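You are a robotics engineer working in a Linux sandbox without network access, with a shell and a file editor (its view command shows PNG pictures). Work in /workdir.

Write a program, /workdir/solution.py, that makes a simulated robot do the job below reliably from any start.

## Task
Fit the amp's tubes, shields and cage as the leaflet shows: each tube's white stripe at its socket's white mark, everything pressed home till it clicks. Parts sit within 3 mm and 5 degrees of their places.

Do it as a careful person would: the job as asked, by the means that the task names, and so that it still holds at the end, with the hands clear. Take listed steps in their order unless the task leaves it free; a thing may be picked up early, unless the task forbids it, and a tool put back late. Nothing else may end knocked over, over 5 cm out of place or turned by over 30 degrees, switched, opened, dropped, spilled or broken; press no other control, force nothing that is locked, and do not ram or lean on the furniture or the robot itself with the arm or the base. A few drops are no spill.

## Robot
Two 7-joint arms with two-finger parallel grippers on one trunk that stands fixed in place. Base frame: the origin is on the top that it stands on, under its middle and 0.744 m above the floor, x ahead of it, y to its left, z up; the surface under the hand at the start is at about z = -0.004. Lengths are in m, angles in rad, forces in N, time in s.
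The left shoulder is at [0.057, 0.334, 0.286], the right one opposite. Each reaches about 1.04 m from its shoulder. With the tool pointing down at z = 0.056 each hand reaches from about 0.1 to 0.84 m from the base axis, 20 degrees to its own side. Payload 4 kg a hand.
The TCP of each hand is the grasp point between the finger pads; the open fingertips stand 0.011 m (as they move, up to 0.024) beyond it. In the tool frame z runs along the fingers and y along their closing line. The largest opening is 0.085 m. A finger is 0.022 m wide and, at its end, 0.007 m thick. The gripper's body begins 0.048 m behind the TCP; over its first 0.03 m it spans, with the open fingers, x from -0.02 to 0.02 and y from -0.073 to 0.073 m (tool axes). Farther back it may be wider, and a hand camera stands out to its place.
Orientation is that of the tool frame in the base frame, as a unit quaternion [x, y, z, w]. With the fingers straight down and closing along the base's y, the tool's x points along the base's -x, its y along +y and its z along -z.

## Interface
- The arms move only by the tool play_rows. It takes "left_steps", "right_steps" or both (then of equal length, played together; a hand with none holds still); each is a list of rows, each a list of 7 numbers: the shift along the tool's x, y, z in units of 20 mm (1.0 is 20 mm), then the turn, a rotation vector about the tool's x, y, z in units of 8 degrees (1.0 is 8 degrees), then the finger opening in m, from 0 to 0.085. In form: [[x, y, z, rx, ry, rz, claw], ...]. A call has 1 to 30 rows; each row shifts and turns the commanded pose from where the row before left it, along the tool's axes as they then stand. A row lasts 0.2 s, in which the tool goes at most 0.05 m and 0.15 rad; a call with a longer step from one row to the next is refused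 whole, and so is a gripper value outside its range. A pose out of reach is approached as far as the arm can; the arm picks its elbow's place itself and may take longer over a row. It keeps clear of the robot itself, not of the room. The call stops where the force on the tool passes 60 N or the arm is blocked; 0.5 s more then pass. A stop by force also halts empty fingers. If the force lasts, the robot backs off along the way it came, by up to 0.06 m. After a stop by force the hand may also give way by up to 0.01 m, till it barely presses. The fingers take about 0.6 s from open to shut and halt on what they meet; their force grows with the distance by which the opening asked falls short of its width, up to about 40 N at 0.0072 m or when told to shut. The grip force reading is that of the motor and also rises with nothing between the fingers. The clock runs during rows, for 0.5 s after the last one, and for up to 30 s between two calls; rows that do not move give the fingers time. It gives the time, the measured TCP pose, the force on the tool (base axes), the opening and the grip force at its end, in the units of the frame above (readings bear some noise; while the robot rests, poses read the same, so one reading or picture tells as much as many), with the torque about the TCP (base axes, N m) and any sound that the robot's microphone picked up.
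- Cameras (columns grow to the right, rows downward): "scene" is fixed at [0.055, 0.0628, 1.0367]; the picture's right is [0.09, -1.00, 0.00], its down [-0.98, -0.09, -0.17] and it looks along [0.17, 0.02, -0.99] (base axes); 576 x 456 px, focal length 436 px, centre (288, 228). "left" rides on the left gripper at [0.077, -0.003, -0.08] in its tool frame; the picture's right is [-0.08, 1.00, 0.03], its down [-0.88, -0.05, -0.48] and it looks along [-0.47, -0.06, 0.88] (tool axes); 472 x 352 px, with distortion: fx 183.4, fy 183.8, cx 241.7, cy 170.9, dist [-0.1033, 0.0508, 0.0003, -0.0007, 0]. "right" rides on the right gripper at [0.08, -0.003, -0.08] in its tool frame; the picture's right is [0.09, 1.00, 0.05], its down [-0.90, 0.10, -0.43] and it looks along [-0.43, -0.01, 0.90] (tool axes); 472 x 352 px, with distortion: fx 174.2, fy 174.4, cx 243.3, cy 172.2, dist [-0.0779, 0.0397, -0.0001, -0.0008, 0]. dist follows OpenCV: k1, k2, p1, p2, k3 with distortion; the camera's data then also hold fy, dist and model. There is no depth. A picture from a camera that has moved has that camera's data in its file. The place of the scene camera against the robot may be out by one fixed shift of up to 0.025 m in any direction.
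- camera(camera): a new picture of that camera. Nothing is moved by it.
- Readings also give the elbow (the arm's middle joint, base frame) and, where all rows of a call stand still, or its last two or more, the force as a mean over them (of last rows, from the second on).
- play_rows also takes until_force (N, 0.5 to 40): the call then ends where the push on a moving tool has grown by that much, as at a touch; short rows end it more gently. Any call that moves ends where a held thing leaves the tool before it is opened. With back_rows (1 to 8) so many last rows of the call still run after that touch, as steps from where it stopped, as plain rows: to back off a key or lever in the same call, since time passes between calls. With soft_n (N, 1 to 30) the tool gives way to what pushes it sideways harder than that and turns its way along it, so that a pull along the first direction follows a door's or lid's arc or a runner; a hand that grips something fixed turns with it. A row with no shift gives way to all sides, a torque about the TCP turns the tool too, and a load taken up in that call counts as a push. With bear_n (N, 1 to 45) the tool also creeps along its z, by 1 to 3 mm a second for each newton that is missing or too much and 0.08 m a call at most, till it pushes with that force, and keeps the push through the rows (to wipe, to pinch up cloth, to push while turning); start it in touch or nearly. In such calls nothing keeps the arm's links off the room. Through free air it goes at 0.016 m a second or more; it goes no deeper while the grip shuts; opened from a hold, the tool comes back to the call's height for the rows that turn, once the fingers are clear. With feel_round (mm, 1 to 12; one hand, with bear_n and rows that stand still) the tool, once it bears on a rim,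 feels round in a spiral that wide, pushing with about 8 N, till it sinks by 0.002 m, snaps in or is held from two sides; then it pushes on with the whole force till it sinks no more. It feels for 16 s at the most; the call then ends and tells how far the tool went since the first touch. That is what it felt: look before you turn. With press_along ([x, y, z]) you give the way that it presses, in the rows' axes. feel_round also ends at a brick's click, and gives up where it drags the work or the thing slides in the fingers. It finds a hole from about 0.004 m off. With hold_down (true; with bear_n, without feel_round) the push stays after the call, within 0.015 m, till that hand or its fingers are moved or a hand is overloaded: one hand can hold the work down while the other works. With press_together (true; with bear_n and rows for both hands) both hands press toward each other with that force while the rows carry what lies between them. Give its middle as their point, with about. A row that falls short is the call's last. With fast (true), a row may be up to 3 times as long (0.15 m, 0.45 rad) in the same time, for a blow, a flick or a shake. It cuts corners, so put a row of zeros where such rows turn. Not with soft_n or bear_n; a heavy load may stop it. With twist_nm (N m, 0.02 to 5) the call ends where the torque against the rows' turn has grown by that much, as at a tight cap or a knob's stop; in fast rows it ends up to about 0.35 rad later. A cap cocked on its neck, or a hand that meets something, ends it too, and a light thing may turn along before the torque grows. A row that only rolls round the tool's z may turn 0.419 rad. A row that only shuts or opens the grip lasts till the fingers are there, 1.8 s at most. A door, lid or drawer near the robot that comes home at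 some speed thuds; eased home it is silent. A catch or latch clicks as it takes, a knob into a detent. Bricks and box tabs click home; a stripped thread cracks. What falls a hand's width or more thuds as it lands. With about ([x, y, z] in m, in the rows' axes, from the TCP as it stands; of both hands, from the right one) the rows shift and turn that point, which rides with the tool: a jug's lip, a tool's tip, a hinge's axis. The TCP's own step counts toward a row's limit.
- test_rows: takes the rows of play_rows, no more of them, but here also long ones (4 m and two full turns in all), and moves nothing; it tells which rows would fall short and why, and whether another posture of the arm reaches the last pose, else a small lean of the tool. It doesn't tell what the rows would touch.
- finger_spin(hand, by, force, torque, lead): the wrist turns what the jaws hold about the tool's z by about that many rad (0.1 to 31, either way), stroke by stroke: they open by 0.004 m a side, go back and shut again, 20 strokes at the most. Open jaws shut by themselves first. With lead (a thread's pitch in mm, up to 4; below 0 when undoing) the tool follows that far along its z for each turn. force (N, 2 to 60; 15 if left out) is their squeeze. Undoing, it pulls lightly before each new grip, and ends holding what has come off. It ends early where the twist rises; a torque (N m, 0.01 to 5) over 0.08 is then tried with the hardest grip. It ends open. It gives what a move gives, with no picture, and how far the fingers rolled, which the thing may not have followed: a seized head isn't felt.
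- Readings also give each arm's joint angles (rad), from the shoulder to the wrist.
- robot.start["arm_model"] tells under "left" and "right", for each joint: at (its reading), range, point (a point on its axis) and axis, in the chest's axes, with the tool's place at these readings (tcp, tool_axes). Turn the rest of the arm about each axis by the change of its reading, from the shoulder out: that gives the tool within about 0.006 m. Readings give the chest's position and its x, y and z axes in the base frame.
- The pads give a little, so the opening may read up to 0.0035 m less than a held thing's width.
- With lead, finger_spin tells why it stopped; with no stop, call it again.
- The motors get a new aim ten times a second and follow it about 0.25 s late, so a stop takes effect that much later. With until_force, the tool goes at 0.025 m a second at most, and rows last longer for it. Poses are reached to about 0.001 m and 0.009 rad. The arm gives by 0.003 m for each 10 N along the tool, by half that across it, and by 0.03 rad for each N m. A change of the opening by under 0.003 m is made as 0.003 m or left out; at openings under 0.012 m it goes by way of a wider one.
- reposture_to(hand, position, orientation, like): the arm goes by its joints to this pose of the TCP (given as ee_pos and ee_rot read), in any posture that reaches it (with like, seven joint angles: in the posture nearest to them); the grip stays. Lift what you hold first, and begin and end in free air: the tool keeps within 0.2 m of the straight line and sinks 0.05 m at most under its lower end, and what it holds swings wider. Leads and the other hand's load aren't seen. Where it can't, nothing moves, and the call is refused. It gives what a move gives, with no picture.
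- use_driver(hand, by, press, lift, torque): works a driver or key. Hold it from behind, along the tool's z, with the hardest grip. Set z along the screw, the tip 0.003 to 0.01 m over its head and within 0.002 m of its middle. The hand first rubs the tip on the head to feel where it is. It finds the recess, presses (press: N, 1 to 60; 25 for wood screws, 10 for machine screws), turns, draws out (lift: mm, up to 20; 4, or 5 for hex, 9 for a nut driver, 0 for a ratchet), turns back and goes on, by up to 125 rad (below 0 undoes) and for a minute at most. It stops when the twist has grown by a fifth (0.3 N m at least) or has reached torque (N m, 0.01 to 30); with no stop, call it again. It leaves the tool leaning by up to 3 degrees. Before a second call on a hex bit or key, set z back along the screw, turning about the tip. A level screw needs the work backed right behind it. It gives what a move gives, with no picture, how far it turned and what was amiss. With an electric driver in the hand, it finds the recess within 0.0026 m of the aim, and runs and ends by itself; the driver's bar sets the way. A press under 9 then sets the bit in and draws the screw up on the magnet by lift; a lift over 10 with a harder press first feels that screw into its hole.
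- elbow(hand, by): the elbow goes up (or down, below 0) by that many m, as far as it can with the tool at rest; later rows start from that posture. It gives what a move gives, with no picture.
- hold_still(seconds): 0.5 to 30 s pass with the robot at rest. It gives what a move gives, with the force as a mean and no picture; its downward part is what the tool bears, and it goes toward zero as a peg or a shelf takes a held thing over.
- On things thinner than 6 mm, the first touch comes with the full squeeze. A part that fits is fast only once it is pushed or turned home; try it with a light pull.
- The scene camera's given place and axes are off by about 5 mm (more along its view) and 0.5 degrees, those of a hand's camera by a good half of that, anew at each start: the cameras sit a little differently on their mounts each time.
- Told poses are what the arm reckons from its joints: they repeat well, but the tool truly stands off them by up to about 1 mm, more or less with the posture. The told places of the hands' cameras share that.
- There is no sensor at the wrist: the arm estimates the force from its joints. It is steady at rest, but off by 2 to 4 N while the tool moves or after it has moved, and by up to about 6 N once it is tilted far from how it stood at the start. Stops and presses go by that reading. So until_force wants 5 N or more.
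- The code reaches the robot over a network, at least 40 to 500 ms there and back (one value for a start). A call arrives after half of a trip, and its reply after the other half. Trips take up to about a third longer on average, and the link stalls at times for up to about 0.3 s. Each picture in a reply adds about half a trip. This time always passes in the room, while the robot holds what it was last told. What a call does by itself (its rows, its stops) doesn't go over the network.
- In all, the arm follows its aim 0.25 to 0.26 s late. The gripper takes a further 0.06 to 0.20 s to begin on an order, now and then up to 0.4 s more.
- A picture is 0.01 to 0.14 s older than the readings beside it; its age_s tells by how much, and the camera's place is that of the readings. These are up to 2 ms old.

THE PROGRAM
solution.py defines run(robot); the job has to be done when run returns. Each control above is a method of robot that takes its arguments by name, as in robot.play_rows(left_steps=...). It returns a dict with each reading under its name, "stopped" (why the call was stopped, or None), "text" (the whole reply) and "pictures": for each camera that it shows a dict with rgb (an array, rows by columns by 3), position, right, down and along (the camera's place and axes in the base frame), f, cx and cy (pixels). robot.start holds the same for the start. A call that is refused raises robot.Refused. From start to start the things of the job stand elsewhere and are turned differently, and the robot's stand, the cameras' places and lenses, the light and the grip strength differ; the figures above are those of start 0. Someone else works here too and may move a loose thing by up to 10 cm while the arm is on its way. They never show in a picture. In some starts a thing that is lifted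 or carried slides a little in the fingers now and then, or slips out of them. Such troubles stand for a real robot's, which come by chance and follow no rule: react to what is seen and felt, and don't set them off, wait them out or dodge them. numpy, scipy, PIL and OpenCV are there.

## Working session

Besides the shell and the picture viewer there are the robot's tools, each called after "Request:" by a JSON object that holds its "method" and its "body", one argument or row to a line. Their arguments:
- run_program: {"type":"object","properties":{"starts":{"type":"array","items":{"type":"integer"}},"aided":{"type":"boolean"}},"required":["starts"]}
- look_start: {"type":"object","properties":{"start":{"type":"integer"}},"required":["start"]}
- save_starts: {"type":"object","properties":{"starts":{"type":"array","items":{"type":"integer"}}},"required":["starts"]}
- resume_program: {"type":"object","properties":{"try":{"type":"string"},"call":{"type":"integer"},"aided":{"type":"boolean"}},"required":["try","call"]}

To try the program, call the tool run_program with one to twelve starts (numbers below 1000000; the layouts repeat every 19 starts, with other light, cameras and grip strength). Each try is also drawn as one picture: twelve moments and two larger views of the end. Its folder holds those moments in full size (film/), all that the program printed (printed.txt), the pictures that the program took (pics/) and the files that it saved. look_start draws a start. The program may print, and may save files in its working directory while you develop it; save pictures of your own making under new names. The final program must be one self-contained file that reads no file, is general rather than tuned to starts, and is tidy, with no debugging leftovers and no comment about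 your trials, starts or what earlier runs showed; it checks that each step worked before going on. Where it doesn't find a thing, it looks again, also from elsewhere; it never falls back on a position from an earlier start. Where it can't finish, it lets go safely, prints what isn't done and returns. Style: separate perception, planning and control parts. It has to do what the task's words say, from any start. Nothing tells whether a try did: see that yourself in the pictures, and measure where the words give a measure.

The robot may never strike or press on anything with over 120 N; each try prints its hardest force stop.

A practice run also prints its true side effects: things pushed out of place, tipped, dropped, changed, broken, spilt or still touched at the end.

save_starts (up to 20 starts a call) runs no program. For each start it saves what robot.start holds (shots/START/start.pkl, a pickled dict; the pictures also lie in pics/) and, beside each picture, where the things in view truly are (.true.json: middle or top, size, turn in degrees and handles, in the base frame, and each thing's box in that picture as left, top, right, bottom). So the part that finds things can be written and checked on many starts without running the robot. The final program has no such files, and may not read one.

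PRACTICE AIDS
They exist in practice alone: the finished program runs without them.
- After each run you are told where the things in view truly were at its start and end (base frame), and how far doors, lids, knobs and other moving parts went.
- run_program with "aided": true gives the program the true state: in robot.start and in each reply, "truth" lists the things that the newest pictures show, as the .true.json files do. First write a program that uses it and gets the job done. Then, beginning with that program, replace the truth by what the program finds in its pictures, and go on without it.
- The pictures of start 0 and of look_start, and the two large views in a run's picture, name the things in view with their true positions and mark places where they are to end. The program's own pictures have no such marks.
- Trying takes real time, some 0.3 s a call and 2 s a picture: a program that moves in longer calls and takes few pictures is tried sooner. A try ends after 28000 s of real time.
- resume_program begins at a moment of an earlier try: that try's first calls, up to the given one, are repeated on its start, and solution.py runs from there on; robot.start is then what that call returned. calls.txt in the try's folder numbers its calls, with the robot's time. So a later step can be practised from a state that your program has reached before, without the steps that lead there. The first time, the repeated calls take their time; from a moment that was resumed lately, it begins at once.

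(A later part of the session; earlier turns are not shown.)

```bash
cd /workdir; cat src/g_held.py src/p_grasp.py
```

```text
# ======================================================================================
# Perception: parts in a hand, and the tubes' stripes
# ======================================================================================

PADS = EZ * 0.014
SEEN_HELD = 0.26


def between_pads(way):
    """The freedoms of a thing that slides and swings between the pads."""
    return [slide(EX * way), slide(EZ * way), pivot(PADS, EY * 0.16)]


def fit_held(part, views):
    """A held part fitted to views, all in the tool frame."""
    freedoms = between_pads(0.008) + [slide(EY * 0.0015), pivot(PADS, EX * 0.04)]
    if part.kind is CAGE or abs(part.axis[2]) < 0.9:
        freedoms.append(pivot(PADS, EZ * 0.04))
    return fit_part(part, freedoms, views, (), (1.0, 0.4, 0.15))


def find_held(part, views):
    """The same for a part that may have swung round between the pads by any angle."""
    def fresh():
        return [copy(view) for view in views]

    near = fit_held(part, fresh())
    DEBUG["held"] = near.score, 0  # DEV
    if near.score < 0.42:
        guesses = [part.moved(pose(EZ * out) @ expm(pivot(PADS, EY * angle)))
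                   for angle in angles_to(360, 12) for out in (0, 0.008)]
        swung = sorted((fit_part(guess, between_pads(0.012), fresh(), (), (1.0, 0.5)) for guess in guesses),
                       key=lambda guess: -guess.score)
        far = max((fit_held(guess, fresh()) for guess in swung[:5]), key=lambda guess: guess.score)
        DEBUG["held"] = near.score, far.score  # DEV
        part = far if far.score > max(near.score, 0.31) + 0.12 else part
    return fit_held(part, views)


def slid_by(part, before, after):
    """How far a part held by its top has slid out between two views of that hand's own camera.

    The light on it changes as the hand turns, so only the directions of its edges are compared.
    """
    def edge_directions(view, reach):
        sheet = sheet_at(pose(carry(part.frame, EZ * (part.length - 0.022)), axes_from(EX, EZ)),
                         (reach, 0.8 * part.radius), step)
        along, across = np.gradient(np.log(blur(sample(view.tone, before.project(sheet)).mean(-1), 1.2) + 0.1))
        rise = along + 1j * across
        doubled = rise ** 2 / (np.abs(rise) ** 2 + 0.02 ** 2)
        return np.float32(np.dstack([doubled.real, doubled.imag]))

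    step, most = 0.0004, 0.012
    match = cv2.matchTemplate(edge_directions(after, 0.036 + most), edge_directions(before, 0.036), cv2.TM_CCORR_NORMED)
    DEBUG["slid"] = match.ravel()  # DEV
    return step * match.argmax() - most


def centred(tube, view):
    """The tube, shifted across a view so that it lies midway between the flanks of its base."""
    across = unit(np.cross(EZ, carry(inverse(tube.frame), view.eye)))
    shifts = np.arange(-30, 31) * 0.0001
    flanks = []
    for side in (-1, 1):
        places = grid(np.linspace(PINS + 0.0025, BASE_TOP - 0.0025, 9), side * (tube.kind.radius + 0.0003) + shifts)
        tone = sample(view.tone, view.project(tube.point(places @ [EZ, across]))).reshape(9, -1, 3)
        rise = np.median(np.linalg.norm(ndimage.gaussian_filter1d(tone, 3, axis=1, order=1), axis=-1), axis=0)
        peak = np.argmax(rise * np.exp(-0.5 * (shifts / 0.0018) ** 2))
        mass = (np.maximum(rise - 0.4 * rise[peak], 0) + 1e-9) * (np.abs(shifts - shifts[peak]) < 0.0012)
        flanks.append(np.average(shifts, weights=mass))
    DEBUG["flanks"] = flanks  # DEV
    trust = 1 / (1 + ((flanks[1] - flanks[0]) / 0.0016) ** 4)
    return replace(tube, frame=tube.frame @ pose(tube.scale * trust * np.mean(flanks) * across))


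def stripe_angle(tube, views, solids=()):
    """The angle about the tube's axis from its -x to the white stripe; None if it isn't seen.

    A highlight on the base looks like the stripe but moves with the viewpoint, so each spot counts
    with the lesser of what its two best views show.
    """
    angles = angles_to(360, 1) - np.pi
    places = grid(angles, (0.0145, 0.016, 0.026, 0.0275, 0.029, 0.0305))
    local = ((tube.kind.radius + 0.001) * -heading(places[:, 0]) + places[:, 1:] * EZ).reshape(360, -1, 3)
    facing, ridges = [], []
    for view in views:
        points = centred(tube, view).point(local)
        white = np.median(sample(view.tone, view.project(points)).min(-1), axis=1)
        white = np.log(ndimage.uniform_filter1d(white, 7, mode="wrap") + 0.1)
        beside = np.maximum(np.roll(white, 17), np.roll(white, -17))
        ridges.append(ndimage.uniform_filter1d(white, 9, mode="wrap") - beside)
        toward = unit(carry(inverse(tube.frame), view.eye) * [1, 1, 0])
        facing.append(np.where(view.sees(points, solids).all(1), -heading(angles) @ toward, 0))
    order = np.argsort(facing, axis=0)[-2:]
    weights, best = (np.take_along_axis(np.array(values), order, 0) for values in (facing, ridges))
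    evidence = np.where(weights.min(0) > 0.35, best.min(0), 0)
    peak = int(evidence.argmax())
    DEBUG["stripe"] = evidence[peak], np.roll(evidence, -peak)[20:-20].max()  # DEV
    if evidence[peak] < 0.15:
        return None
    near = np.arange(peak - 12, peak + 13)
    masses = [np.maximum(ridges[k][near % 360] - 0.4 * ridges[k][near % 360].max(), 0) for k in order[:, peak]]
    middles = [np.radians(np.average(near, weights=mass)) - np.pi for mass in masses]
    DEBUG["stripes"] = middles, weights[:, peak]  # DEV
    return np.average(middles, weights=weights[:, peak] ** 6)
# ======================================================================================
# Planning: grasps, handovers and seats
# ======================================================================================

OPEN, EMPTY = 0.085, 0.0008
TOP_GRIP = 0.028
CAGE_WALL = 0.003


@dataclass
class Grasp:
    """A tool pose with the jaws' opening before they shut and the width that they should then hold."""
    tool: np.ndarray
    opening: float
    width: float
    cost: float = 0.0
    hand: str = None
    posture: np.ndarray = None

    @property
    def approach(self):
        return self.tool @ pose(EZ * -0.07)

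    def moved(self, matrix):
        return replace(self, tool=matrix @ self.tool)


def is_top_hold(part):
    """Whether a part, given in the tool frame, is held by its top."""
    return part.axis[2] < -0.85 and part.middle[2] > PADS[2]


def jaws_at(tips, forward, closing, width):
    """Both tool poses that put the middle between the fingertips at a point."""
    tool = pose(tips - forward * fingertip(width), axes_from(forward, np.cross(closing, forward)))
    return tool, tool @ spin(np.pi)


def top_grasps(part, rolls):
    width = 2 * part.kind.top_radius * part.scale
    tips = carry(part.frame, EZ * (part.length - TOP_GRIP))
    for roll in [0.0] if part.kind is CAGE else rolls:
        for tool in jaws_at(tips, -part.axis, part.frame[:3, :3] @ heading(roll), width):
            for play, cost in ((0.022, 0), (0.01, 0.6)):
                yield Grasp(tool, width + play, width, cost)


def side_grasps(part):
    """Grasps across a round part that leave its top free for the other hand."""
    down = axes_from(part.axis, -EZ)[:, 0]
    highest = part.length - TOP_GRIP - 0.016
    for height, roll, pitch, depth in grid((0.017, 0.0225, 0.029, 0.046), (0, 12, -12, 24, -24, 36, -36),
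                                           (-15, 0, 15, 30, 45, 60), (0.01, 0.007, 0.0045)):
        if height * part.scale > highest:
            continue
        width = 2 * part.scale * (part.kind.radius if height < 0.04 else part.kind.top_radius)
        across = turn(part.axis * np.radians(roll)) @ down
        forward = np.cos(np.radians(pitch)) * across + np.sin(np.radians(pitch)) * part.axis
        cost = abs(roll) / 30 + abs(pitch - 5) / 40 + 20 * abs(height - 0.0225) + 250 * (0.01 - depth)
        for tool in jaws_at(part.point(EZ * height) + depth * forward, forward, np.cross(across, part.axis), width):
            camera_in_way = 0.7 * (tool[:3, 0] @ part.axis > 0)
            for play, tight in ((0.018, 0), (0.009, 0.4), (0.004, 1.2)):
                yield Grasp(tool, width + play, width, cost + camera_in_way + tight)


def wall_grasps(cage):
    """Pinches of a wall at the cage's open end, the inner finger passing under the next wall's edge."""
    half = cage.corners[1]
    for up, side in ((EX, EY), (-EX, EY), (EY, EX), (-EY, EX)):
        for sign, pitch in grid((-1, 1), np.radians((35, 45, 60, 90))):
            forward, under = np.sin(pitch) * EZ - np.cos(pitch) * up, -np.cos(pitch) * EZ - np.sin(pitch) * up
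            corner = up * (half - CAGE_WALL) + sign * side * (half - CAGE_WALL / 2)
            tips = corner + 0.0145 * under + 0.029 * cage.scale * forward
            for tool in jaws_at(tips, forward, side, CAGE_WALL):
                cost = abs(pitch - 0.8) + 0.3 * (tool[:3, 0] @ under < 0)
                yield Grasp(cage.frame @ tool, 0.022, CAGE_WALL, cost)


def grasps_of(part):
    """The grasps of a loose part that come from above."""
    if part.is_standing:
        grasps = top_grasps(part, angles_to(180, 15))
    else:
        grasps = wall_grasps(part) if part.kind is CAGE else side_grasps(part)
    return [grasp for grasp in grasps if grasp.tool[2, 2] < -0.45]


def clear_grasps(grasps, solids, camera, motions=(), least=0.0008):
    """The grasps for which the hand has room, also through the motions; the best first."""
    groups, clear = {}, []
    for grasp in grasps:
        groups.setdefault(grasp.opening, []).append(grasp)
    for opening, group in groups.items():
        tools, balls = np.array([grasp.tool for grasp in group]), hand_balls(opening, camera[:3, 3])
        stages = [tools @ pose(EZ * -back) for back in (-0.001, 0.015, 0.04, 0.07)] + [m @ tools for m in motions]
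        gaps = np.full(len(tools), 0.01)
        for stage in stages:
            if (left := gaps > least).any():
                gaps[left] = np.minimum(gaps[left], gap_to_solids(place_balls(stage[left], balls), solids, 0.01))
        clear += [replace(grasp, cost=grasp.cost + 500 * max(0.0035 - gap, 0))
                  for grasp, gap in zip(group, gaps) if gap > least]
    return sorted(clear, key=lambda grasp: grasp.cost)


def reachable(mover, tools, tries=3):
    """The best posture for the first tool pose from which the arm can follow the others, and its effort."""
    postures, efforts = mover.options(tools[0])
    for posture, effort in list(zip(postures, efforts))[:tries]:
        if len(tools) == 1 or mover.follow(posture, tools[1:]) is not None:
            return posture, effort
    return None, np.inf


def plan_grasp(grasps, stances, solids, motions=(), least=0.0008):
    """The best of the grasps that an arm can reach, lead through the motions and lift; or None.

    Earlier stances are preferred. The other arm is taken to be out of the way.
    """
    best, tried = None, set()
    for rank, (hand, stance) in enumerate(stances.items()):
        clear = clear_grasps(grasps, solids + [s.column() for s in stances.values()], stance.camera, motions, least)
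        if not clear:
            break
        mover = Mover(stance, stances[other(hand)], solids, NO_BALLS)
        for grasp in clear:
            if best is not None and grasp.cost + 0.7 * rank > best.cost - 0.3:
                break
            key = (hand, *np.round(grasp.tool[:3, :3], 2).ravel(), *np.round(grasp.tool[:3, 3] / 0.04))
            if key not in tried:
                tried.add(key)
                path = [grasp.approach, grasp.tool] + [motion @ grasp.tool for motion in motions]
                posture, effort = reachable(mover, path + [pose(EZ * 0.07) @ path[-1]])
                cost = grasp.cost + 0.7 * rank + 0.1 * effort
                if posture is not None and (best is None or cost < best.cost):
                    best = replace(grasp, cost=cost, hand=hand, posture=posture)
    return best


def part_balls(part):
    """Balls that cover a part."""
    if part.kind is CAGE:
        centres, radius = part.point(grid([0], np.linspace(-0.042, 0.042, 4), np.linspace(0.016, 0.09, 4))), 0.033
    else:
        centres, radius = part.point(grid([0], [0], np.linspace(0.01, part.kind.length - 0.01, 5))), part.radius + 0.002
    return np.column_stack([centres, np.full(len(centres), radius)])


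def receiving_grasps(part, giver_tool):
    """Top grasps of a held part; jaws that cross the giver's straighten it and come first."""
    closing = part.frame[:3, :3].T @ giver_tool[:3, 1]
    grasps = top_grasps(part, np.arctan2(closing[1], closing[0]) + np.array([np.pi / 2, 0]))
    return [replace(grasp, cost=abs(grasp.tool[:3, 1] @ giver_tool[:3, 1])) for grasp in grasps if not grasp.cost]


def plan_receipt(part, giver, taker, solids):
    """How the taker gets at the top of the part that the giver holds as it stands, or None."""
    giver_tool = giver.arm.forward(giver.posture)[2][0]
    mover = Mover(replace(taker, width=2 * part.radius + 0.022), replace(giver, load=NO_BALLS), solids)
    found = []
    for grasp in receiving_grasps(part, giver_tool):
        if mover.hand_gaps(np.array([grasp.tool, grasp.approach])).min() > 0.002:
            posture, effort = reachable(mover, [grasp.approach, grasp.tool], 2)
            if posture is not None:
                found.append(replace(grasp, cost=grasp.cost + 0.3 * effort, posture=posture))
    return min(found, key=lambda grasp: grasp.cost, default=None)


def plan_handovers(held, giver, taker, solids, bench_height):
    """Tool poses and postures in which the giver can offer its part: low, and in front of the amp."""
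    side = np.sign(taker.arm.shoulder[1])
    mover, offers = Mover(giver, taker, solids), []
    for x, y, z, azimuth, elevation, roll in grid((0.21, 0.27, 0.33), (-0.16, -0.08, 0), (0.15, 0.21, 0.28),
                                                  (90, 65), (10, 40, 70), (0, 40, -40, 90, -90)):
        axis = bearing(side * np.radians(azimuth), np.radians(elevation))
        axes = axes_from(axis, -EZ) @ turn(EZ * np.radians(roll)) @ axes_from(held.axis, EZ).T
        tool = pose([x, side * y, bench_height + z] - axes @ held.middle, axes)
        offers.append((8 * x + 10 * z + abs(roll) / 60 + abs(elevation - 25) / 60, tool))
    gaps = mover.hand_gaps(np.array([tool for _, tool in offers]))
    for _, tool in sorted((offer for offer, gap in zip(offers, gaps) if gap > 0.03), key=lambda offer: offer[0]):
        part = held.moved(tool)
        reach = next(top_grasps(part, [0.0]))
        if not (giver.arm.has_room_for(tool @ pose(EZ * -0.06)) and taker.arm.has_room_for(reach.approach)):
            continue
        body = np.array([(0, 0, -back, 0.075) for back in (0.08, 0.16, 0.24)])
        if gap_to_solids(place_balls(reach.tool, body), solids)[0] < 0.01:
            continue
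        posture, _ = reachable(mover, [tool, tool @ pose(EZ * -0.06)], 2)
        if (posture is not None and plan_receipt(part, replace(giver, posture=posture), taker, solids)
                and mover.route(posture)):
            yield tool, posture


def plan_showings(held, holder, watcher, solids, bench_height):
    """Poses in which the holder can turn its part a full turn before the watcher's camera.

    Yields a tool pose with its posture for each of the two; the holder's last joint is wound back.
    """
    side, mover = np.sign(watcher.arm.shoulder[1]), Mover(holder, watcher, solids)
    distance = {CAGE: 0.21, SHIELD: 0.15}.get(held.kind, 0.125)
    for z, y, x, elevation, azimuth in grid((0.09, 0.14, 0.2), (0.04, -0.03, -0.1), (0.21, 0.27), (45, 65), (70, 110, 40)):
        foot = np.array([x, side * y, bench_height + z])
        axes = axes_from(bearing(side * np.radians(azimuth), -np.radians(elevation)), EZ)
        tool = pose(foot, axes) @ pose(EZ * -held.frame[2, 3])
        turning = np.array([tool @ spin(angle) for angle in angles_to(360, 30)])
        postures = [posture for posture in mover.options(tool, 0.03)[0] if posture[5] > 0.6]
        if not postures or mover.hand_gaps(turning).min() < 0.025:
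            continue
        posture = np.append(postures[0][:6], np.copysign(2.79, holder.posture[6]))
        tool = tool @ spin(holder.arm.signs[6] * (posture[6] - postures[0][6]))
        wide = mover.hand[mover.hand[:, 3] > 0.0095]
        sweep = np.vstack([replace(holder, posture=posture).balls(), place_balls(turning, wide).reshape(-1, 4)])
        offsets = [(distance + more) * axes @ bearing(np.radians(around), np.radians(ahead))
                   for more, ahead, around in grid((0, 0.025), (0, 15), (0, 35, -35))]
        target = foot - 0.025 * axes[:, 2]
        for view in Mover(watcher, holder, solids, sweep).viewpoints(target, offsets, range(0, 360, 30))[:1]:
            if mover.route(posture) and Mover(watcher, replace(holder, posture=posture), solids).route(view[1]):
                yield (tool, posture), view


def plan_placing(held, frames, rise, mover):
    """The tool pose that puts a held part at one of the frames, and the posture for a rise above it."""
    found = []
    for frame in frames:
        tool = frame @ inverse(held.frame)
        above = pose(EZ * rise) @ tool
        if mover.hand_gaps(above[None])[0] > 0.003:
            posture, effort = reachable(mover, [above, pose(EZ * -0.012) @ tool])
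            if posture is not None:
                found.append((effort, tool, posture))
    return min(found, key=lambda option: option[0])[1:] if found else None


def plan_put_downs(held, bench, stance, partner):
    """Tool poses that rest a held part on a free spot, and the postures above them.

    A part held by its top is stood up, a tube in the holder; any other is laid down.
    """
    amp, upright = bench.amp, is_top_hold(held)
    in_holder = upright and held.kind.is_tube and bench.holder is not None
    spots = grid(np.arange(0.2, 0.5, 0.03), np.arange(-0.39, 0.4, 0.03), [amp.bench])
    spots = carry(bench.holder, amp.scale * HOLDER_HOLES) if in_holder else spots
    level = axes_from(held.axis, -EZ)
    mover = Mover(stance, partner, replace(bench, holder=None if in_holder else bench.holder).solids() + room(bench, -0.04))
    corners = carry(held.frame, grid(*held.corners.T)) if held.kind is CAGE or upright else None
    for spot in sorted(spots, key=lambda spot: np.linalg.norm(spot - stance.arm.shoulder * [0, 0.7, 0] - 0.3 * EX)):
        for angle in angles_to(360, 45):
            axes = (turn(EZ * angle) if upright else axes_from(heading(angle), EZ)) @ level.T
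            height = held.radius if corners is None else -((corners - held.middle) @ axes[2]).min()
            tool = pose(spot + EZ * height - axes @ held.middle, axes)
            if mover.hand_gaps(tool[None])[0] > 0.008:
                posture, _ = reachable(mover, [pose(EZ * 0.07) @ tool, tool])
                if posture is not None:
                    yield tool, posture
```

```bash
cd /workdir; cat src/n_world.py src/r_body.py
```

```text
# ======================================================================================
# Planning: room to move
# ======================================================================================

NO_BALLS = np.empty((0, 4))
MAST = pose((-0.005, 0, 0.12), turn(EY * -0.245))
MAST_ZONE = block(MAST, (-0.11, -0.11, 0.2), (0.11, 0.11, 0.9), True)


def trunk_solids():
    """The mast between the robot's arms, and the plates that they stand on."""
    return [block(pose(), (-0.06, -0.056, -0.02), (0.052, 0.056, 0.1), True),
            *(block(pose((0.057, y, 0)), (-0.05, -0.05, -0.02), (0.05, 0.05, 0.017)) for y in (-0.334, 0.334)),
            block(pose(), (-0.12, -0.032, 0.09), (0.078, 0.032, 0.135)),
            block(MAST, (-0.028, -0.028, 0), (0.028, 0.028, 0.9), True)]


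def unknown_room():
    """What to keep clear of before anything has been seen."""
    return trunk_solids() + [block(pose(), (-1, -2, -1), (2, 2, 0.15)), block(pose(), (0.45, -2, -1), (2, 2, 0.29)),
                             block(pose(), (0.64, -2, -1), (2, 2, 2))]


def room(bench, headroom):
    """The bench top with headroom over it, the wall behind the leaflet, and the unseen sides."""
    page = bench.leaflet
    foot = pose(carry(page.frame, page.half * [-1, 0, -1]), axes_from(EZ, page.frame[:3, 0]))
    return [block(pose(), (-1, -2, -1), (2, 2, bench.amp.bench + headroom)), block(foot, (0.21, -2, -1), (2, 2, 2)),
            block(pose(), (0.4, 0.53, -1), (2, 2, 0.29)), block(pose(), (-1, 0.56, -1), (2, 2, 0.08)),
            block(pose(), (-1, -2, -1), (2, -0.58, 0.15))]


def fingertip(width):
    """How far the fingertips stand beyond the TCP at an opening."""
    return np.sqrt(0.0575 ** 2 - (width / 2 - 0.0057) ** 2) - 0.033


def hand_balls(width, camera):
    """Balls (x, y, z, radius) in the tool frame that fill out a hand with its camera."""
    tip, half = fingertip(width), width / 2
    swing = 0.695 - np.arcsin((half - 0.0057) / 0.0575)
    crank = np.array([0.0306 + 0.0317 * np.cos(swing - 0.12), -0.0835 + 0.0317 * np.sin(swing - 0.12)])
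    side = [(x, half + radius - 0.0005, tip - back, radius) for back, radius in ((0.0035, 0.0042), (0.01, 0.0052))
            for x in (radius - 0.0117, 0, 0.0117 - radius)]
    side += [(x, half + 0.007, tip - 0.019, 0.007) for x in (-0.005, 0.005)]
    side += [(x, half + 0.009, tip - 0.031, 0.009) for x in (-0.004, 0.004)]
    side += [(0, half + 0.017, tip - 0.043, 0.011)]
    for y, z in np.linspace([half + 0.0075, tip - 0.0445], [0.0132, -0.0775], 4)[:3]:
        side += [(x, y, z, 0.0075) for x in (-0.013, 0.013)]
    for y, z in np.linspace([half + 0.0255, tip - 0.051], crank, 3):
        side += [(x, y, z, 0.01) for x in (-0.006, 0.006)]
    side += [(x, 0.021, -0.086, 0.023) for x in (-0.009, 0.009)]
    side += [(0.052, 0.028, -0.158, 0.024), (-0.04, 0.008, -0.1, 0.022)]
    side = np.array(side)
    middle = [(0, 0, -0.115, 0.043), (0, 0, -0.155, 0.046), (0.052, 0, -0.158, 0.024),
              (*(camera + [0.006, 0, -0.014]), 0.026)]
    return np.vstack([side, side * [1, -1, 1, 1], middle])


def place_balls(frames, balls):
    """The balls as they stand at each of the poses."""
    frames = frames.reshape(-1, 4, 4)
    centres = balls[:, :3] @ frames[:, :3, :3].transpose(0, 2, 1) + frames[:, None, :3, 3]
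    return np.concatenate([centres, np.broadcast_to(balls[:, 3:], centres.shape[:2] + (1,))], -1)


def link_balls(points):
    """Balls along the upper arm, the forearm and the wrist, from the joints' points."""
    balls = []
    for start, end, shares, radius in ((1, 3, np.linspace(0, 1, 8), 0.062),
                                       (3, 5, np.linspace(0.17, 1, 6), 0.054),
                                       (5, 6, (0.33, 0.66), 0.046)):
        for share in shares:
            centre = points[:, start] + share * (points[:, end] - points[:, start])
            balls.append(np.column_stack([centre, np.full(len(centre), radius)]))
    return np.stack(balls, 1)


def gap_to_solids(balls, solids, horizon=0.06):
    """For each set of balls its least distance to the solids, up to the horizon."""
    gaps = np.full(len(balls), horizon)
    low, high = balls[..., :3].min(0), balls[..., :3].max(0)
    spread = np.linalg.norm(high - low, axis=1) / 2 + balls[0, :, 3]
    for solid in solids:
        near = solid.distance((low + high) / 2) - spread < horizon
        if near.any():
            gaps = np.minimum(gaps, (solid.distance(balls[:, near, :3]) - balls[:, near, 3]).min(1))
    return gaps


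def gap_to_balls(balls, others):
    """For each set of balls its least distance to other balls."""
    squares = ((balls[..., :3] ** 2).sum(-1)[..., None] + (others[..., :3] ** 2).sum(-1)[..., None, :]
               - 2 * balls[..., :3] @ np.swapaxes(others[..., :3], -1, -2))
    return (np.sqrt(np.maximum(squares, 0)) - balls[..., 3:] - others[..., None, :, 3]).min((1, 2))


@dataclass
class Stance:
    """How an arm stands: its posture, its opening and the balls of its load in the tool frame.

    The trail holds the postures by which it came, the latest first.
    """
    arm: Arm
    camera: np.ndarray
    posture: np.ndarray
    width: float
    load: np.ndarray = field(default_factory=NO_BALLS.copy)
    trail: tuple = ()
    attempt: int = 0

    def hand(self):
        return np.vstack([hand_balls(self.width, self.camera[:3, 3]), self.load])

    def balls(self):
        points, _, tools = self.arm.forward(self.posture)
        return np.vstack([link_balls(points)[0], place_balls(tools, self.hand())[0]])

    def sweep_to(self, tool):
        """The balls of the arm on a short way to a tool pose."""
        postures = np.linspace(self.posture, self.arm.settle(self.posture, tool)[0][0], 4)
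        return np.vstack([replace(self, posture=posture).balls() for posture in postures])

    def column(self):
        return block(pose(self.arm.shoulder), (-0.052, -0.052, -0.4), (0.052, 0.052, 0), True)


class Mover:
    """Plans for one arm among the solids, while the other arm stands still."""

    MARGIN = 0.015
    WEIGHTS = np.array([1.0, 1.2, 0.8, 1.0, 0.6, 0.6, 0.25])

    def __init__(self, stance, partner, solids, partner_balls=None):
        self.stance, self.arm, self.solids = stance, stance.arm, solids
        self.columns = [stance.column(), partner.column(), MAST_ZONE]
        self.hand = stance.hand()
        self.others = partner.balls() if partner_balls is None else partner_balls

    def arm_gaps(self, postures):
        """Clearance of the links, of the hand from its own arm, and of the posture from awkward ones.

        Awkward are singular postures, and those in which the fingers point upward.
        """
        points, _, tools = self.arm.forward(postures)
        links, hand = link_balls(points), place_balls(tools, self.hand)
        gaps = [gap_to_solids(links[:, 1:], self.solids), gap_to_solids(links[:, 8:], self.columns),
                gap_to_solids(hand, self.columns), gap_to_balls(hand, links[:, :7]),
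                self.arm.leverage(postures), 0.25 * (0.11 - tools[:, 2, 2])]
        if len(self.others):
            gaps.append(gap_to_balls(links, self.others))
        return np.min(gaps, axis=0)

    def hand_gaps(self, tools):
        hand = place_balls(tools, self.hand)
        gaps = gap_to_solids(hand, self.solids + self.columns)
        return np.minimum(gaps, gap_to_balls(hand, self.others)) if len(self.others) else gaps

    def gaps(self, postures):
        return np.minimum(self.arm_gaps(postures), self.hand_gaps(self.arm.forward(postures)[2]))

    def effort(self, postures):
        """Joint travel from the present posture, with a surcharge on awkward postures."""
        travel = np.linalg.norm((postures - self.stance.posture) * self.WEIGHTS, axis=1)
        twisted = np.maximum(np.abs(postures[:, [0, 2, 4]]) - [1.6, 2.0, 1.9], 0).sum(1)
        cramped = np.maximum(0.25 - self.arm.slack(postures), 0)
        return travel + 1.5 * twisted + 4 * cramped + 0.5 * np.maximum(np.abs(postures[:, 1]) - 1.1, 0)

    def options(self, tool, margin=MARGIN):
        """Clear postures for a tool pose and their efforts, the best first."""
        postures = self.arm.postures(tool)
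        if not len(postures):
            return postures, np.empty(0)
        gaps = self.arm_gaps(postures)
        efforts = self.effort(postures) + 20 * np.maximum(0.045 - gaps, 0)
        order = [i for i in np.argsort(efforts) if gaps[i] > margin]
        return postures[order], efforts[order]

    def follow(self, posture, tools, margin=0.008):
        """The posture after straight moves through the tool poses; None if the arm can't follow."""
        trail = []
        for tool in tools:
            for step in interpolate(self.arm.forward(posture)[2][0], tool, 0.03, 0.3):
                (posture,), (reached,) = self.arm.settle(posture, step, 3)
                if not reached or self.arm.slack(posture) < 0.05:
                    return None
                trail.append(posture)
        return posture if self.arm_gaps(np.array(trail)).min() > margin else None

    def _between(self, a, b):
        return np.linspace(a, b, int(np.abs((b - a) * self.WEIGHTS).sum() / 0.05) + 3)

    def route(self, goal):
        """Postures that lead to the goal by straight joint moves; None if none are found."""
        start = self.stance.posture
        ends = np.array([start, goal])
        end_gaps = self.gaps(ends) - 0.001

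        def is_clear(a, b):
            postures = self._between(a, b)
            away = np.linalg.norm((postures[:, None] - ends) * self.WEIGHTS, axis=-1)
            needed = np.minimum(0.022, (end_gaps + 0.03 * away).min(1))
            return all((self.gaps(postures[i::3]) > needed[i::3]).all() for i in range(3))

        path = [start, goal] if is_clear(start, goal) else self._search(goal, is_clear)
        if path is None:
            return None
        path = self._shorten(path, is_clear)
        return [posture for a, b in zip(path, path[1:]) for posture in self._legs(a, b)]

    def _search(self, goal, is_clear):
        """Grows a tree of clear moves from each end until the two meet; in need also from the way back."""
        way_back, random = [self.stance.posture, *self.stance.trail], np.random.default_rng(self.stance.attempt)
        trees = [[way_back[:1]], [[goal]]]
        for attempt in range(500):
            if attempt == 60:
                clear = list(takewhile(lambda leg: is_clear(*leg), zip(way_back, way_back[1:])))
                trees[0] += [way_back[:count + 2] for count in range(len(clear))]
            grown, facing = trees[attempt % 2], trees[1 - attempt % 2]
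            branch = grown[random.integers(len(grown)) if attempt > 12 else 0]
            if attempt < 6 or attempt % 3 == 0:
                shift = random.normal(0, 0.01 * min(attempt, 7), 3) + EZ * (0.06 + 0.04 * (attempt // 2 % 3))
                tool = pose(shift) @ self.arm.forward(branch[-1])[2][0]
                new = self.arm.settle(branch[-1], tool)[0][0]
            else:
                pull = random.uniform(0, 0.7, 7) * (facing[0][0] - branch[-1])
                new = branch[-1] + pull + random.normal(0, 0.25, 7)
            new = np.clip(new, self.arm.low + 0.1, self.arm.high - 0.1)
            if new[3] < 0.4 or min(abs(new[1]), abs(new[5])) < 0.15 or not is_clear(branch[-1], new):
                continue
            grown.append(branch + [new])
            for twig in sorted(facing, key=lambda b: np.linalg.norm((b[-1] - new) * self.WEIGHTS))[:3]:
                if is_clear(new, twig[-1]):
                    path = grown[-1] + twig[::-1]
                    return path[::-1] if attempt % 2 else path
        return None

    @staticmethod
    def _shorten(path, is_clear):
        kept = [0]
        while kept[-1] < len(path) - 1:
            here = kept[-1]
            kept.append(next(i for i in range(len(path) - 1, here, -1)
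                             if i == here + 1 or is_clear(path[here], path[i])))
        return [path[i] for i in kept]

    def _legs(self, a, b):
        """Splits a joint move until the tool keeps near the straight line on each leg."""
        trace = self.arm.forward(np.linspace(a, b, 13))[2][:, :3, 3]
        bulge = np.linalg.norm(trace - np.linspace(trace[0], trace[-1], 13), axis=1).max()
        if bulge < 0.12 and trace[:, 2].min() > min(trace[0, 2], trace[-1, 2]) - 0.03:
            return [b]
        return self._legs(a, (a + b) / 2) + self._legs((a + b) / 2, b)

    def way_out(self):
        """The short shift of the tool that gains the most room."""
        shifts = 0.04 * unit(grid((-1, 0, 1), (-1, 0, 1), (0.5, 2)))
        tool = self.arm.forward(self.stance.posture)[2][0]
        postures, reached = self.arm.settle(np.tile(self.stance.posture, (len(shifts), 1)),
                                            np.array([pose(shift) @ tool for shift in shifts]))
        return shifts[np.argmax(self.gaps(postures) + reached + 0.1 * shifts[:, 2])]

    def viewpoints(self, target, offsets, rolls):
        """Tool poses and postures that put the camera at one of the offsets from the target.

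        Earlier offsets are preferred. The target shows in the half that the fingers leave free.
        """
        sight = self.stance.camera @ pose(axes=turn(EX * 0.2))
        found = []
        for rank, offset in enumerate(offsets):
            eye = pose(target + offset, axes_from(-np.asarray(offset), EY))
            tools = np.array([eye @ spin(roll) @ inverse(sight) for roll in np.radians(rolls)])
            for tool in tools[self.hand_gaps(tools) > self.MARGIN]:
                postures, efforts = self.options(tool)
                if len(postures):
                    found.append((efforts[0] + 0.6 * rank, tool, postures[0]))
            if len(found) > 2 and min(f[0] for f in found) < 0.6 * rank + 1.6:
                break
        return [(tool, posture) for _, tool, posture in sorted(found, key=lambda f: f[0])]
# ======================================================================================
# Control: the robot
# ======================================================================================

class Setback(Exception):
    """A step did not work; the caller may look again and repeat it."""


class NoWay(Setback):
    """An arm finds no way to a pose. It has met nothing."""


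class Body:
    """The robot's readings and its basic moves."""

    def __init__(self, robot):
        self.robot, self.readings = robot, dict(robot.start)
        chest = pose(self.readings["chest position"], np.array(self.readings["chest axes"]).T)
        self.arms = {hand: Arm(self.readings["arm_model"][hand], chest) for hand in HANDS}
        self.cameras = {hand: inverse(self.tool(hand)) @ View(self.readings["pictures"][hand], hand).told
                        for hand in HANDS}
        self.mounts = {camera: np.zeros(6) for camera in HANDS + ("scene",)}
        self.aims = {hand: self.tool(hand) for hand in HANDS}
        self.openings = {hand: OPEN for hand in HANDS}
        self.loads = {hand: NO_BALLS for hand in HANDS}
        self.trails = {hand: () for hand in HANDS}
        self.has_clicked = False
        self.attempt = 0

    def variation(self, size):
        """A level shift that is new at each repeated attempt, so that things are seen from elsewhere."""
        return size * min(self.attempt, 1) * heading(2.4 * self.attempt)

    def choose(self, plans):
        """The best of the plans, or at a repeated attempt one of the next best; None if there are none."""
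        return ([None] + list(islice(plans, self.attempt % 4 + 1)))[-1]

    def tool(self, hand):
        return pose(self.readings[hand + "_ee_pos"], Rotation.from_quat(self.readings[hand + "_ee_rot"]).as_matrix())

    def posture(self, hand):
        return np.array(self.readings[hand + "_joint angles"])

    def width(self, hand):
        return float(np.clip(self.readings[hand + "_width"], 0, OPEN))

    def force(self, hand):
        return np.array(self.readings[hand + "_ft_force"])

    def stance(self, hand):
        return Stance(self.arms[hand], self.cameras[hand], self.posture(hand), self.width(hand), self.loads[hand],
                      self.trails[hand], self.attempt)

    def stances(self, hands):
        return {hand: self.stance(hand) for hand in hands}

    def mover(self, hand, solids, partner_balls=None):
        return Mover(self.stance(hand), self.stance(other(hand)), solids, partner_balls)

    def _take_in(self, reply):
        self.readings.update(reply)
        self.has_clicked |= "snap" in str(reply.get("heard"))
        return reply["stopped"]

    def picture(self, camera):
        data = self.robot.camera(camera=camera)["pictures"][camera]
        view = View(data, camera, self.mounts[camera])
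        view.tools = {hand: self.tool(hand) for hand in HANDS}
        view.blockers = np.vstack([replace(self.stance(hand), load=NO_BALLS).balls() for hand in HANDS])
        return view

    def play(self, hand, aims, **options):
        """Leads the tool through the poses, one a row. Tells why it stopped early, if it did."""
        for first in range(0, len(aims), 30):
            rows, before = [], self.aims[hand]
            for aim in aims[first:first + 30]:
                step, before = inverse(before) @ aim, aim
                rows.append([*(step[:3, 3] / 0.02).tolist(), *(np.degrees(rotvec(step[:3, :3])) / 8).tolist(),
                             float(self.openings[hand])])
            try:
                stopped = self._take_in(self.robot.play_rows(**{hand + "_steps": rows}, **options))
            except self.robot.Refused as refusal:
                raise Setback(f"the {hand} arm refused a move: {refusal}") from None
            self.aims[hand] = self.tool(hand) if stopped else before
            if stopped:
                return stopped
        return None

    def glide(self, hand, target, step=0.025, swing=0.12, **options):
        return self.play(hand, interpolate(self.aims[hand], target, step, swing), **options)

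    def shift(self, hand, way, step=0.025):
        return self.glide(hand, pose(way) @ self.aims[hand], step)

    def back_off(self, hand):
        return self.glide(hand, self.aims[hand] @ pose(EZ * -0.065), 0.012)

    def grip(self, hand, opening):
        self.openings[hand] = float(np.clip(opening, 0, OPEN))
        self.play(hand, [self.aims[hand]] * 2)
        return self.width(hand)

    def travel(self, hand, tool, posture, solids):
        """Goes by the joints to a tool pose along a clear route."""
        route = self.mover(hand, solids).route(posture)
        if route is None:
            raise NoWay(f"there is no clear route for the {hand} arm")
        for like in route[:-1]:
            self.swing(hand, like)
        self.swing(hand, route[-1], tool)

    def roll(self, hand, tool, posture, angle):
        """Turns the last joint by an angle from a posture, and fetches the elbow back if it has wandered."""
        aim = tool @ spin(self.arms[hand].signs[6] * angle)
        note("roll", q=self.posture(hand), drift=np.abs(self.posture(hand) - posture)[:6].max(), lev=self.arms[hand].leverage(self.posture(hand))[0])  # DEV
        if np.abs(self.posture(hand) - posture)[:6].max() > 0.5:
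            self.swing(hand, np.append(posture[:6], posture[6] + angle), aim)
        elif stopped := self.glide(hand, aim, swing=0.25):
            raise Setback(f"the {hand} hand was stopped as it turned: {stopped}")

    def swing(self, hand, like, aim=None, halvings=3):
        """One straight move of the joints; in halves where the arm won't take it whole."""
        aim = self.arms[hand].forward(like)[2][0] if aim is None else aim
        self.trails[hand] = (self.posture(hand), *self.trails[hand][:12])
        try:
            stopped = self._take_in(self.robot.reposture_to(
                hand=hand, position=aim[:3, 3].tolist(), like=like.tolist(),
                orientation=Rotation.from_matrix(aim[:3, :3]).as_quat().tolist()))
        except self.robot.Refused as refusal:
            note("refused", hand=hand, a=self.posture(hand), b=like, text=str(refusal)[:40])  # DEV
            if not halvings:
                raise NoWay(f"the {hand} arm refused a move: {refusal}") from None
            self.swing(hand, (self.posture(hand) + like) / 2, None, halvings - 1)
            self.swing(hand, like, aim, halvings - 1)
            return
        self.aims[hand] = self.tool(hand) if stopped else aim
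        if stopped:
            raise Setback(f"the {hand} arm was stopped: {stopped}")
        if np.abs(self.posture(hand) - like).max() > 0.6:
            note("flipped", hand=hand, a=self.trails[hand][0], b=like, got=self.posture(hand))  # DEV
            raise NoWay(f"the {hand} arm took another posture than planned")
```

```bash
cd /workdir; cat src/b_kit.py src/e_parts.py; cat dev/final.py; cat dev/mk.sh
```

```text
# ======================================================================================
# The kit. Sizes are nominal; one common scale is measured on the amp.
# ======================================================================================

# The amp's frame lies on the bench under its row of sockets: x to its back, y to its left.
# The sockets' marks face its front.
SOCKET_Y = np.array([0.108, 0.045, -0.035, -0.095])
SOCKET_TOP, SOCKET_RADIUS, PIN_CIRCLE = 0.0754, 0.0155, 0.0088
CHASSIS = np.array([(-0.05, -0.15, 0.009), (0.12, 0.15, 0.062)])
TRANSFORMERS = np.array([(0.045, -0.125, 0.062), (0.115, 0.125, 0.13)])
CONTROLS = np.array([(-0.066, -0.135, 0.018), (-0.05, 0.05, 0.052)])
PLATE = np.array([(-0.023, -0.119, 0.062), (0.023, -0.011, 0.066)])

HOLDER = np.array([(-0.119, -0.0245, 0.003), (0.119, 0.0245, 0.022)])
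HOLDER_PAD = np.array([(-0.12, -0.03, 0.0), (0.12, 0.03, 0.003)])
HOLDER_HOLES = grid((-0.09, -0.03, 0.03, 0.09), [0], [0.01])
PAGE_WIDTH, PAGE_HEIGHT, PAGE_LEAN = 0.412, 0.3, np.radians(30)

PINS, LABEL, BASE_TOP = 0.012, (0.0185, 0.0235), 0.033
LOWER_DISC, UPPER_DISC_FROM_TOP = 0.0405, 0.015
CAGE_BAR = 0.0585


@dataclass
class Amp:
    frame: np.ndarray
    scale: float

    @property
    def bench(self):
        return self.frame[2, 3]

    def point(self, local):
        return carry(self.frame, self.scale * np.asarray(local, float))

    def socket(self, index):
        return self.point([0, SOCKET_Y[index], SOCKET_TOP])

    def is_under(self, places):
        local = carry(inverse(self.frame), places)[..., :2] / self.scale
        return ((local > CHASSIS[0, :2]) & (local < CHASSIS[1, :2])).all(-1)

    def floor(self, place):
        """The height of what a thing rests on at a place: the chassis or the bench."""
        return self.bench + self.is_under(place) * self.scale * CHASSIS[1, 2]

    def nudged(self, change):
        """Shifted by x, y, z, turned about the vertical and scaled."""
        return Amp(pose(change[:3]) @ self.frame @ spin(change[3]), self.scale + change[4])

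    def solids(self):
        return [block(self.frame, *self.scale * box) for box in (CHASSIS * [(1, 1, 0), (1, 1, 1)], TRANSFORMERS, CONTROLS)]


@dataclass(frozen=True)
class Kind:
    """A sort of part. Its frame lies at its foot, with z toward its top; seated, it has the amp's axes.

    If it goes down to within `lead_in` of its seat without a push, it has found its way in.
    """
    name: str
    length: float
    radius: float
    top_radius: float
    base_tone: tuple = ()
    half_width: float = 0.0
    lead_in: float = 0.0045

    @property
    def is_tube(self):
        return bool(self.base_tone)

    @property
    def anchor(self):
        """The height of its most telling spot."""
        return (PINS + BASE_TOP) / 2 if self.is_tube else self.length / 2


PREAMP = Kind("preamp tube", 0.0715, 0.0142, 0.0132, (0.92, 0.58, 0.33))
POWER = Kind("power tube", 0.0895, 0.0155, 0.0145, (0.3, 0.3, 0.3))
RECTIFIER = Kind("rectifier", 0.0965, 0.016, 0.0151, (1.1, 0.32, 0.3))
SHIELD = Kind("shield", 0.077, 0.0185, 0.0185, lead_in=0.0055)
CAGE = Kind("cage", 0.106, 0.0265, 0.0265, half_width=0.058, lead_in=0.0036)
TUBES = (PREAMP, POWER, RECTIFIER)

# The leaflet's steps: each part and where its foot sits in the amp's frame.
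STEPS = [(kind, (0, y, SOCKET_TOP - PINS)) for kind, y in zip((PREAMP, PREAMP, POWER, RECTIFIER), SOCKET_Y)]
STEPS += [(SHIELD, (0, y, CHASSIS[1, 2])) for y in SOCKET_Y[:2]]
STEPS += [(CAGE, (0, SOCKET_Y[2:].mean(), CHASSIS[1, 2]))]


@dataclass(eq=False)
class Part:
    kind: Kind
    scale: float
    frame: np.ndarray
    score: float = 0.0

    @property
    def length(self):
        return self.kind.length * self.scale

    @property
    def radius(self):
        return self.kind.radius * self.scale

    @property
    def axis(self):
        return self.frame[:3, 2]

    @property
    def is_standing(self):
        return self.axis[2] > 0.9

    @property
    def middle(self):
        return carry(self.frame, EZ * self.length / 2)

    @property
    def corners(self):
        side = max(self.radius, self.kind.half_width * self.scale)
        return np.array([(-self.radius, -side, 0), (self.radius, side, self.length)])

    def point(self, local):
        return carry(self.frame, self.scale * np.asarray(local, float))

    def moved(self, matrix):
        return replace(self, frame=matrix @ self.frame)

    def flipped(self):
        """Turned end for end about its anchor."""
        return replace(self, frame=self.frame @ pose(EZ * 2 * self.scale * self.kind.anchor, np.diag([1.0, -1.0, -1.0])))

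    def solid(self):
        return block(self.frame, *self.corners, self.kind is not CAGE)
# ======================================================================================
# Perception: the parts
# ======================================================================================

PLAIN_BASE = (-45, -20, 20, 45), (0.0155, 0.027, 0.03)
HOLDER_GLOW = np.array([1.15, 0.88, 0.58])


def ramp(value, zero, one):
    return np.clip((value - zero) / (one - zero), 0, 1)


def hues(tone, floor=0.02):
    """Red over green and green over blue, as logarithms."""
    logs = np.log(tone + floor)
    return logs[..., 0] - logs[..., 1], logs[..., 1] - logs[..., 2]


def greyness(tone):
    return ramp(np.hypot(*hues(tone, 0.4)), 0.28, 0.14)


def colour_match(kind, tone):
    """From 0 to 1: how well colours suit a tube's base, a shield or the cage."""
    level, (red, yellow) = tone.mean(-1), hues(tone)
    if kind is PREAMP:
        return (ramp(red, 0.15, 0.32) * ramp(red, 0.95, 0.7) * ramp(yellow, 0, 0.15)
                * ramp(level, 2.0, 1.5) * ramp(level, 0.25, 0.45))
    if kind is RECTIFIER:
        return ramp(red, 0.55, 0.8) * ramp(tone[..., 0], 0.3, 0.5)
    if kind is SHIELD:
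        return greyness(tone) * ramp(level, 0.25, 0.45)
    return greyness(tone) * (ramp(level, 0.85, 0.5) if kind is POWER else ramp(level, 0.7, 0.4))


def part_outline(part, eye):
    kind, scale = part.kind, part.scale
    if kind is CAGE:
        return box_outline(eye, *part.corners)
    if kind is SHIELD:
        return drum_outline(eye, 0, part.length, part.radius)
    from_above = unit(eye)[2] > 0.5
    return scale * np.vstack([
        drum_outline(eye / scale, 0.002, PINS - 0.002, 0.0037, rims=(False, False))[:2 * (unit(eye)[2] < 0.3)],
        drum_outline(eye / scale, PINS, BASE_TOP, kind.radius, lids=(True, False)),
        drum_outline(eye / scale, BASE_TOP + 0.003, kind.length - 0.012, kind.top_radius,
                     rims=(False, from_above), lids=(False, False)),
        dome_outline(eye / scale, kind.length - 0.01, kind.length + 0.0005, kind.top_radius)[:99 * part.is_standing]])


def fit_part(part, freedoms, views, solids=(), rounds=(1.0, 0.25)):
    frame, support = fit_outline(partial(part_outline, part), part.frame, freedoms, views, solids, rounds)
    return replace(part, frame=frame, score=support)


def near_side(part, view, radius, angles, heights):
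    """Points on a cylinder round the part's axis, at angles from the side that faces the camera."""
    eye = carry(inverse(part.frame), view.eye)
    places = grid(np.arctan2(eye[1], eye[0]) + np.radians(angles), heights)
    return part.point(radius * heading(places[:, 0]) + places[:, 1:] * EZ)


def sheen(shield, view, solids):
    """How much the light changes round a shield; flat things show none. None if it isn't seen."""
    points = near_side(shield, view, SHIELD.radius, range(-40, 41, 10), np.linspace(0.012, 0.065, 6)).reshape(9, 6, 3)
    seen = view.sees(points, solids).all(0)
    if seen.sum() < 3:
        return None
    light = np.median(sample(view.tone, view.project(points[:, seen])).mean(-1), axis=1)
    return ramp(np.median(np.abs(np.diff(np.log(light + 0.1)))), 0.005, 0.09)


def lettering(tube, view, solids):
    """How much a tube's label stands out from its base. None if it isn't seen."""
    label = view.colours(near_side(tube, view, tube.kind.radius, range(-50, 51, 10), (0.02, 0.022)), solids)
    plain = view.colours(near_side(tube, view, tube.kind.radius, *PLAIN_BASE), solids)
    if len(label) <= 8 or len(plain) <= 4:
        return None
    return ramp(np.percentile(label[:, 2], 70) / np.median(plain[:, 2]), 0.9, 1.5)


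def likeness(part, views, solids=()):
    """From 0 to 1: how well the colours seen at the part's place suit it."""
    kind, body, dimness, marks = part.kind, [[0.0]], [[1.0]], []
    is_lying = abs(part.axis[2]) < 0.5
    light = HOLDER_GLOW if kind is POWER and part.is_standing else 1
    for view in views:
        if kind is CAGE:
            points = part.point(grid([0], np.linspace(-0.05, 0.05, 7), np.linspace(0.005, 0.1, 7)))
        elif abs(unit(view.eye - part.middle) @ part.axis) > 0.94:
            continue
        elif kind is SHIELD:
            points = near_side(part, view, kind.radius, (-62, 62), np.linspace(0.01, 0.067, 6))
            around = view.colours(near_side(part, view, 0.034, (-90, 90), np.linspace(-0.02, 0.1, 8)), solids)
            if len(around):
                dimness.append(ramp(view.colours(points, solids).mean(-1) / np.median(around), 1.6, 1.15) ** 2)
        else:
            points = near_side(part, view, kind.radius, *PLAIN_BASE)
            inner = near_side(part, view, 0.004, (-50, 0, 50), np.linspace(0.045, kind.length - 0.008, 5))
            tone = view.colours(inner, solids)
            dimness.append(greyness(tone) * ramp(tone.mean(-1), 1.15, 0.8) ** is_lying)
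        body.append(colour_match(kind, view.colours(points, solids) / light))
        if is_lying and kind is not CAGE:
            marks.append((lettering if kind.is_tube else sheen)(part, view, solids))
    marked = np.median([mark for mark in marks if mark is not None] or [0.4 if marks else 1.0])
    return float(np.concatenate(body).mean() * np.concatenate(dimness).mean() * marked)


def top_evidence(part, views, solids=()):
    """Above zero if a part's top is where its frame has it, below if at its other end.

    A tube's glass holds two pale discs. A shield's lid has a dark hole in its middle.
    The cage's plain cross bar lies nearer to its top.
    """
    def pale_discs(trial, view, _):
        ridges = 0.0
        for height in (LOWER_DISC, trial.kind.length - UPPER_DISC_FROM_TOP):
            rim = near_side(trial, view, trial.kind.top_radius - 0.002, range(-50, 51, 10),
                            height + np.linspace(-0.004, 0.004, 17))
            if view.sees(rim, solids).all():
                red = np.log(view.colours(rim)[:, 0] + 0.15).reshape(-1, 17)
                ridges += ramp(np.median(red[:, 4:-4] - np.maximum(red[:, :-8], red[:, 8:]), axis=0).max(), 0, 0.12)
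        return ridges

    def lid_contrast(trial, view, eye):
        ring, hole = (trial.point(circle(EZ * SHIELD.length, radius).reshape(-1, 3)) for radius in (0.0115, 0.002))
        if unit(eye - EZ * trial.length)[2] > 0.3 and view.sees(ring, solids).all():
            return np.log(np.percentile(view.colours(ring).mean(-1), 15) / np.median(view.colours(hole))) - 0.1

    def bar_plainness(trial, view, eye):
        bar = trial.point(grid([np.sign(eye[0]) * CAGE.radius], np.linspace(-0.05, 0.05, 100),
                               CAGE_BAR + np.linspace(-0.0012, 0.0012, 5)))
        if abs(unit(eye - EZ * trial.length / 2)[0]) > 0.45 and view.sees(bar, solids).all():
            along = np.log(view.colours(bar).reshape(100, -1).mean(1))
            return np.log(0.04 / (np.std(along - ndimage.gaussian_filter1d(along, 5)) + 0.005))

    def evidence(trial):
        cue = {SHIELD: lid_contrast, CAGE: bar_plainness}.get(part.kind, pale_discs)
        found = [cue(trial, view, carry(inverse(trial.frame), view.eye)) for view in views]
        return np.mean([value for value in found if value is not None] or [0.0])

    DEBUG["ends"] = evidence(part), evidence(part.flipped())  # DEV
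    return evidence(part) - evidence(part.flipped())


def resting(kind, amp, place, axes):
    """A part with the given axes that rests with its anchor over a place."""
    part = Part(kind, amp.scale, pose(axes=axes))
    height = np.abs(axes[2]) @ np.diff(part.corners, axis=0)[0] / 2
    return part.moved(pose(np.append(place[:2], amp.floor(place) + height) - part.point(EZ * kind.anchor)))


def lying_poses(kind, amp, place):
    sides = (EZ,) if kind is not CAGE else (EZ, None)
    return [resting(kind, amp, place, axes_from(axis, np.cross(axis, EZ) if side is None else side))
            for axis in heading(angles_to(360 if kind.is_tube else 180, 20)) for side in sides]


def staggered(parts, first):
    """Each part at three places along its axis."""
    return [part.moved(pose(way * part.axis)) for way in first + 0.005 * np.arange(3) for part in parts]


def standing_poses(kind, amp, place):
    return [resting(kind, amp, place, turn(EZ * angle))
            for angle in angles_to(180 if kind is CAGE else 1, 20)]


def nearest_views(views, point, solids, count):
    solids = [solid for solid in solids if solid.distance(point) > 0]
    seeing = [view for view in views if view.sees(point[None], solids)[0]]
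    return sorted(seeing, key=lambda view: np.linalg.norm(view.eye - point) / view.focal[0])[:count]


def best_fit(guesses, views, solids, way):
    """The guess that fits edges and colours best, once each has settled on the bench."""
    def settle(part, share):
        is_lying = abs(part.axis[2]) < 0.5
        freedoms = on_bench(part.point(EZ * part.kind.anchor), way, 0.2)
        if is_lying and part.kind.is_tube:
            freedoms[:2] = slide(0.0025 * part.axis), slide(way * np.cross(part.axis, EZ))
        part = fit_part(part, freedoms[:2 + (is_lying or part.kind is CAGE)], views, solids, (share,))
        return replace(part, score=part.score * np.sqrt(likeness(part, views, solids)))

    if guesses[0].kind.is_tube and max(likeness(part, views, solids) for part in guesses[::3]) < 0.05:
        return replace(guesses[0], score=0.0)
    return settle(max((settle(part, 1.0) for part in guesses), key=lambda part: part.score), 0.4)


def refine(part, views, solids):
    """A loose part fitted to close views with all its freedoms, and turned the right way round."""
    def settle(trial):
        freedoms = [slide(0.002 * way) for way in (EX, EY, EZ)]
        if is_lying:
            freedoms += [pivot(anchor, 0.05 * trial.frame[:3, i]) for i in range(3 if kind is CAGE else 2)]
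        trial = fit_part(trial, freedoms, views, solids)
        return replace(trial, score=trial.score * np.sqrt(likeness(trial, views, solids)))

    kind, anchor, is_lying = part.kind, part.point(EZ * part.kind.anchor), abs(part.axis[2]) < 0.9
    guesses = [part]
    if is_lying or kind is CAGE:
        angles = angles_to(360, 20) if kind.is_tube else angles_to(180, 15)
        guesses = [part.moved(expm(pivot(anchor, EZ * angle))) for angle in angles]
        guesses = staggered(guesses, -0.005) if kind.is_tube else guesses
    part = settle(best_fit(guesses, views, solids, 0.006 if kind.is_tube else 0.012))
    is_right = kind.is_tube and not is_lying or top_evidence(part, views, solids) >= 0
    return part if is_right else settle(part.flipped())
import glob,re,subprocess,sys
out=[]
for f in sorted(glob.glob('/workdir/src/*.py')):
    out.append(''.join(l for l in open(f) if not l.rstrip().endswith('# DEV')).rstrip('\n')+'\n')
s='\n\n'.join(out).replace('DEBUG.get("hardest", 44)','44')
assert 'DEBUG' not in s and 'note(' not in s and 'checkpoint' not in s
p=sys.argv[1] if len(sys.argv)>1 else '/workdir/solution.py'
open(p,'w').write(s); compile(s,p,'exec')
print(len(s.splitlines()),'lines; long:',[i+1 for i,l in enumerate(s.splitlines()) if len(l)>120])
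subprocess.run(['python3','/workdir/dev/names.py',p])
#!/bin/bash
# dev build: dev/sol.py = all sources; solution.py = harness. optional arg: checkpoint to resume from
cd /workdir; for f in src/*.py; do cat $f; echo; echo; done > dev/sol.py; python3 -m py_compile dev/sol.py
if [ -n "$1" ]; then sed "s|^RESUME=None|RESUME='/workdir/$1'|" dev/harness.py > solution.py; else cp dev/harness.py solution.py; fi
```

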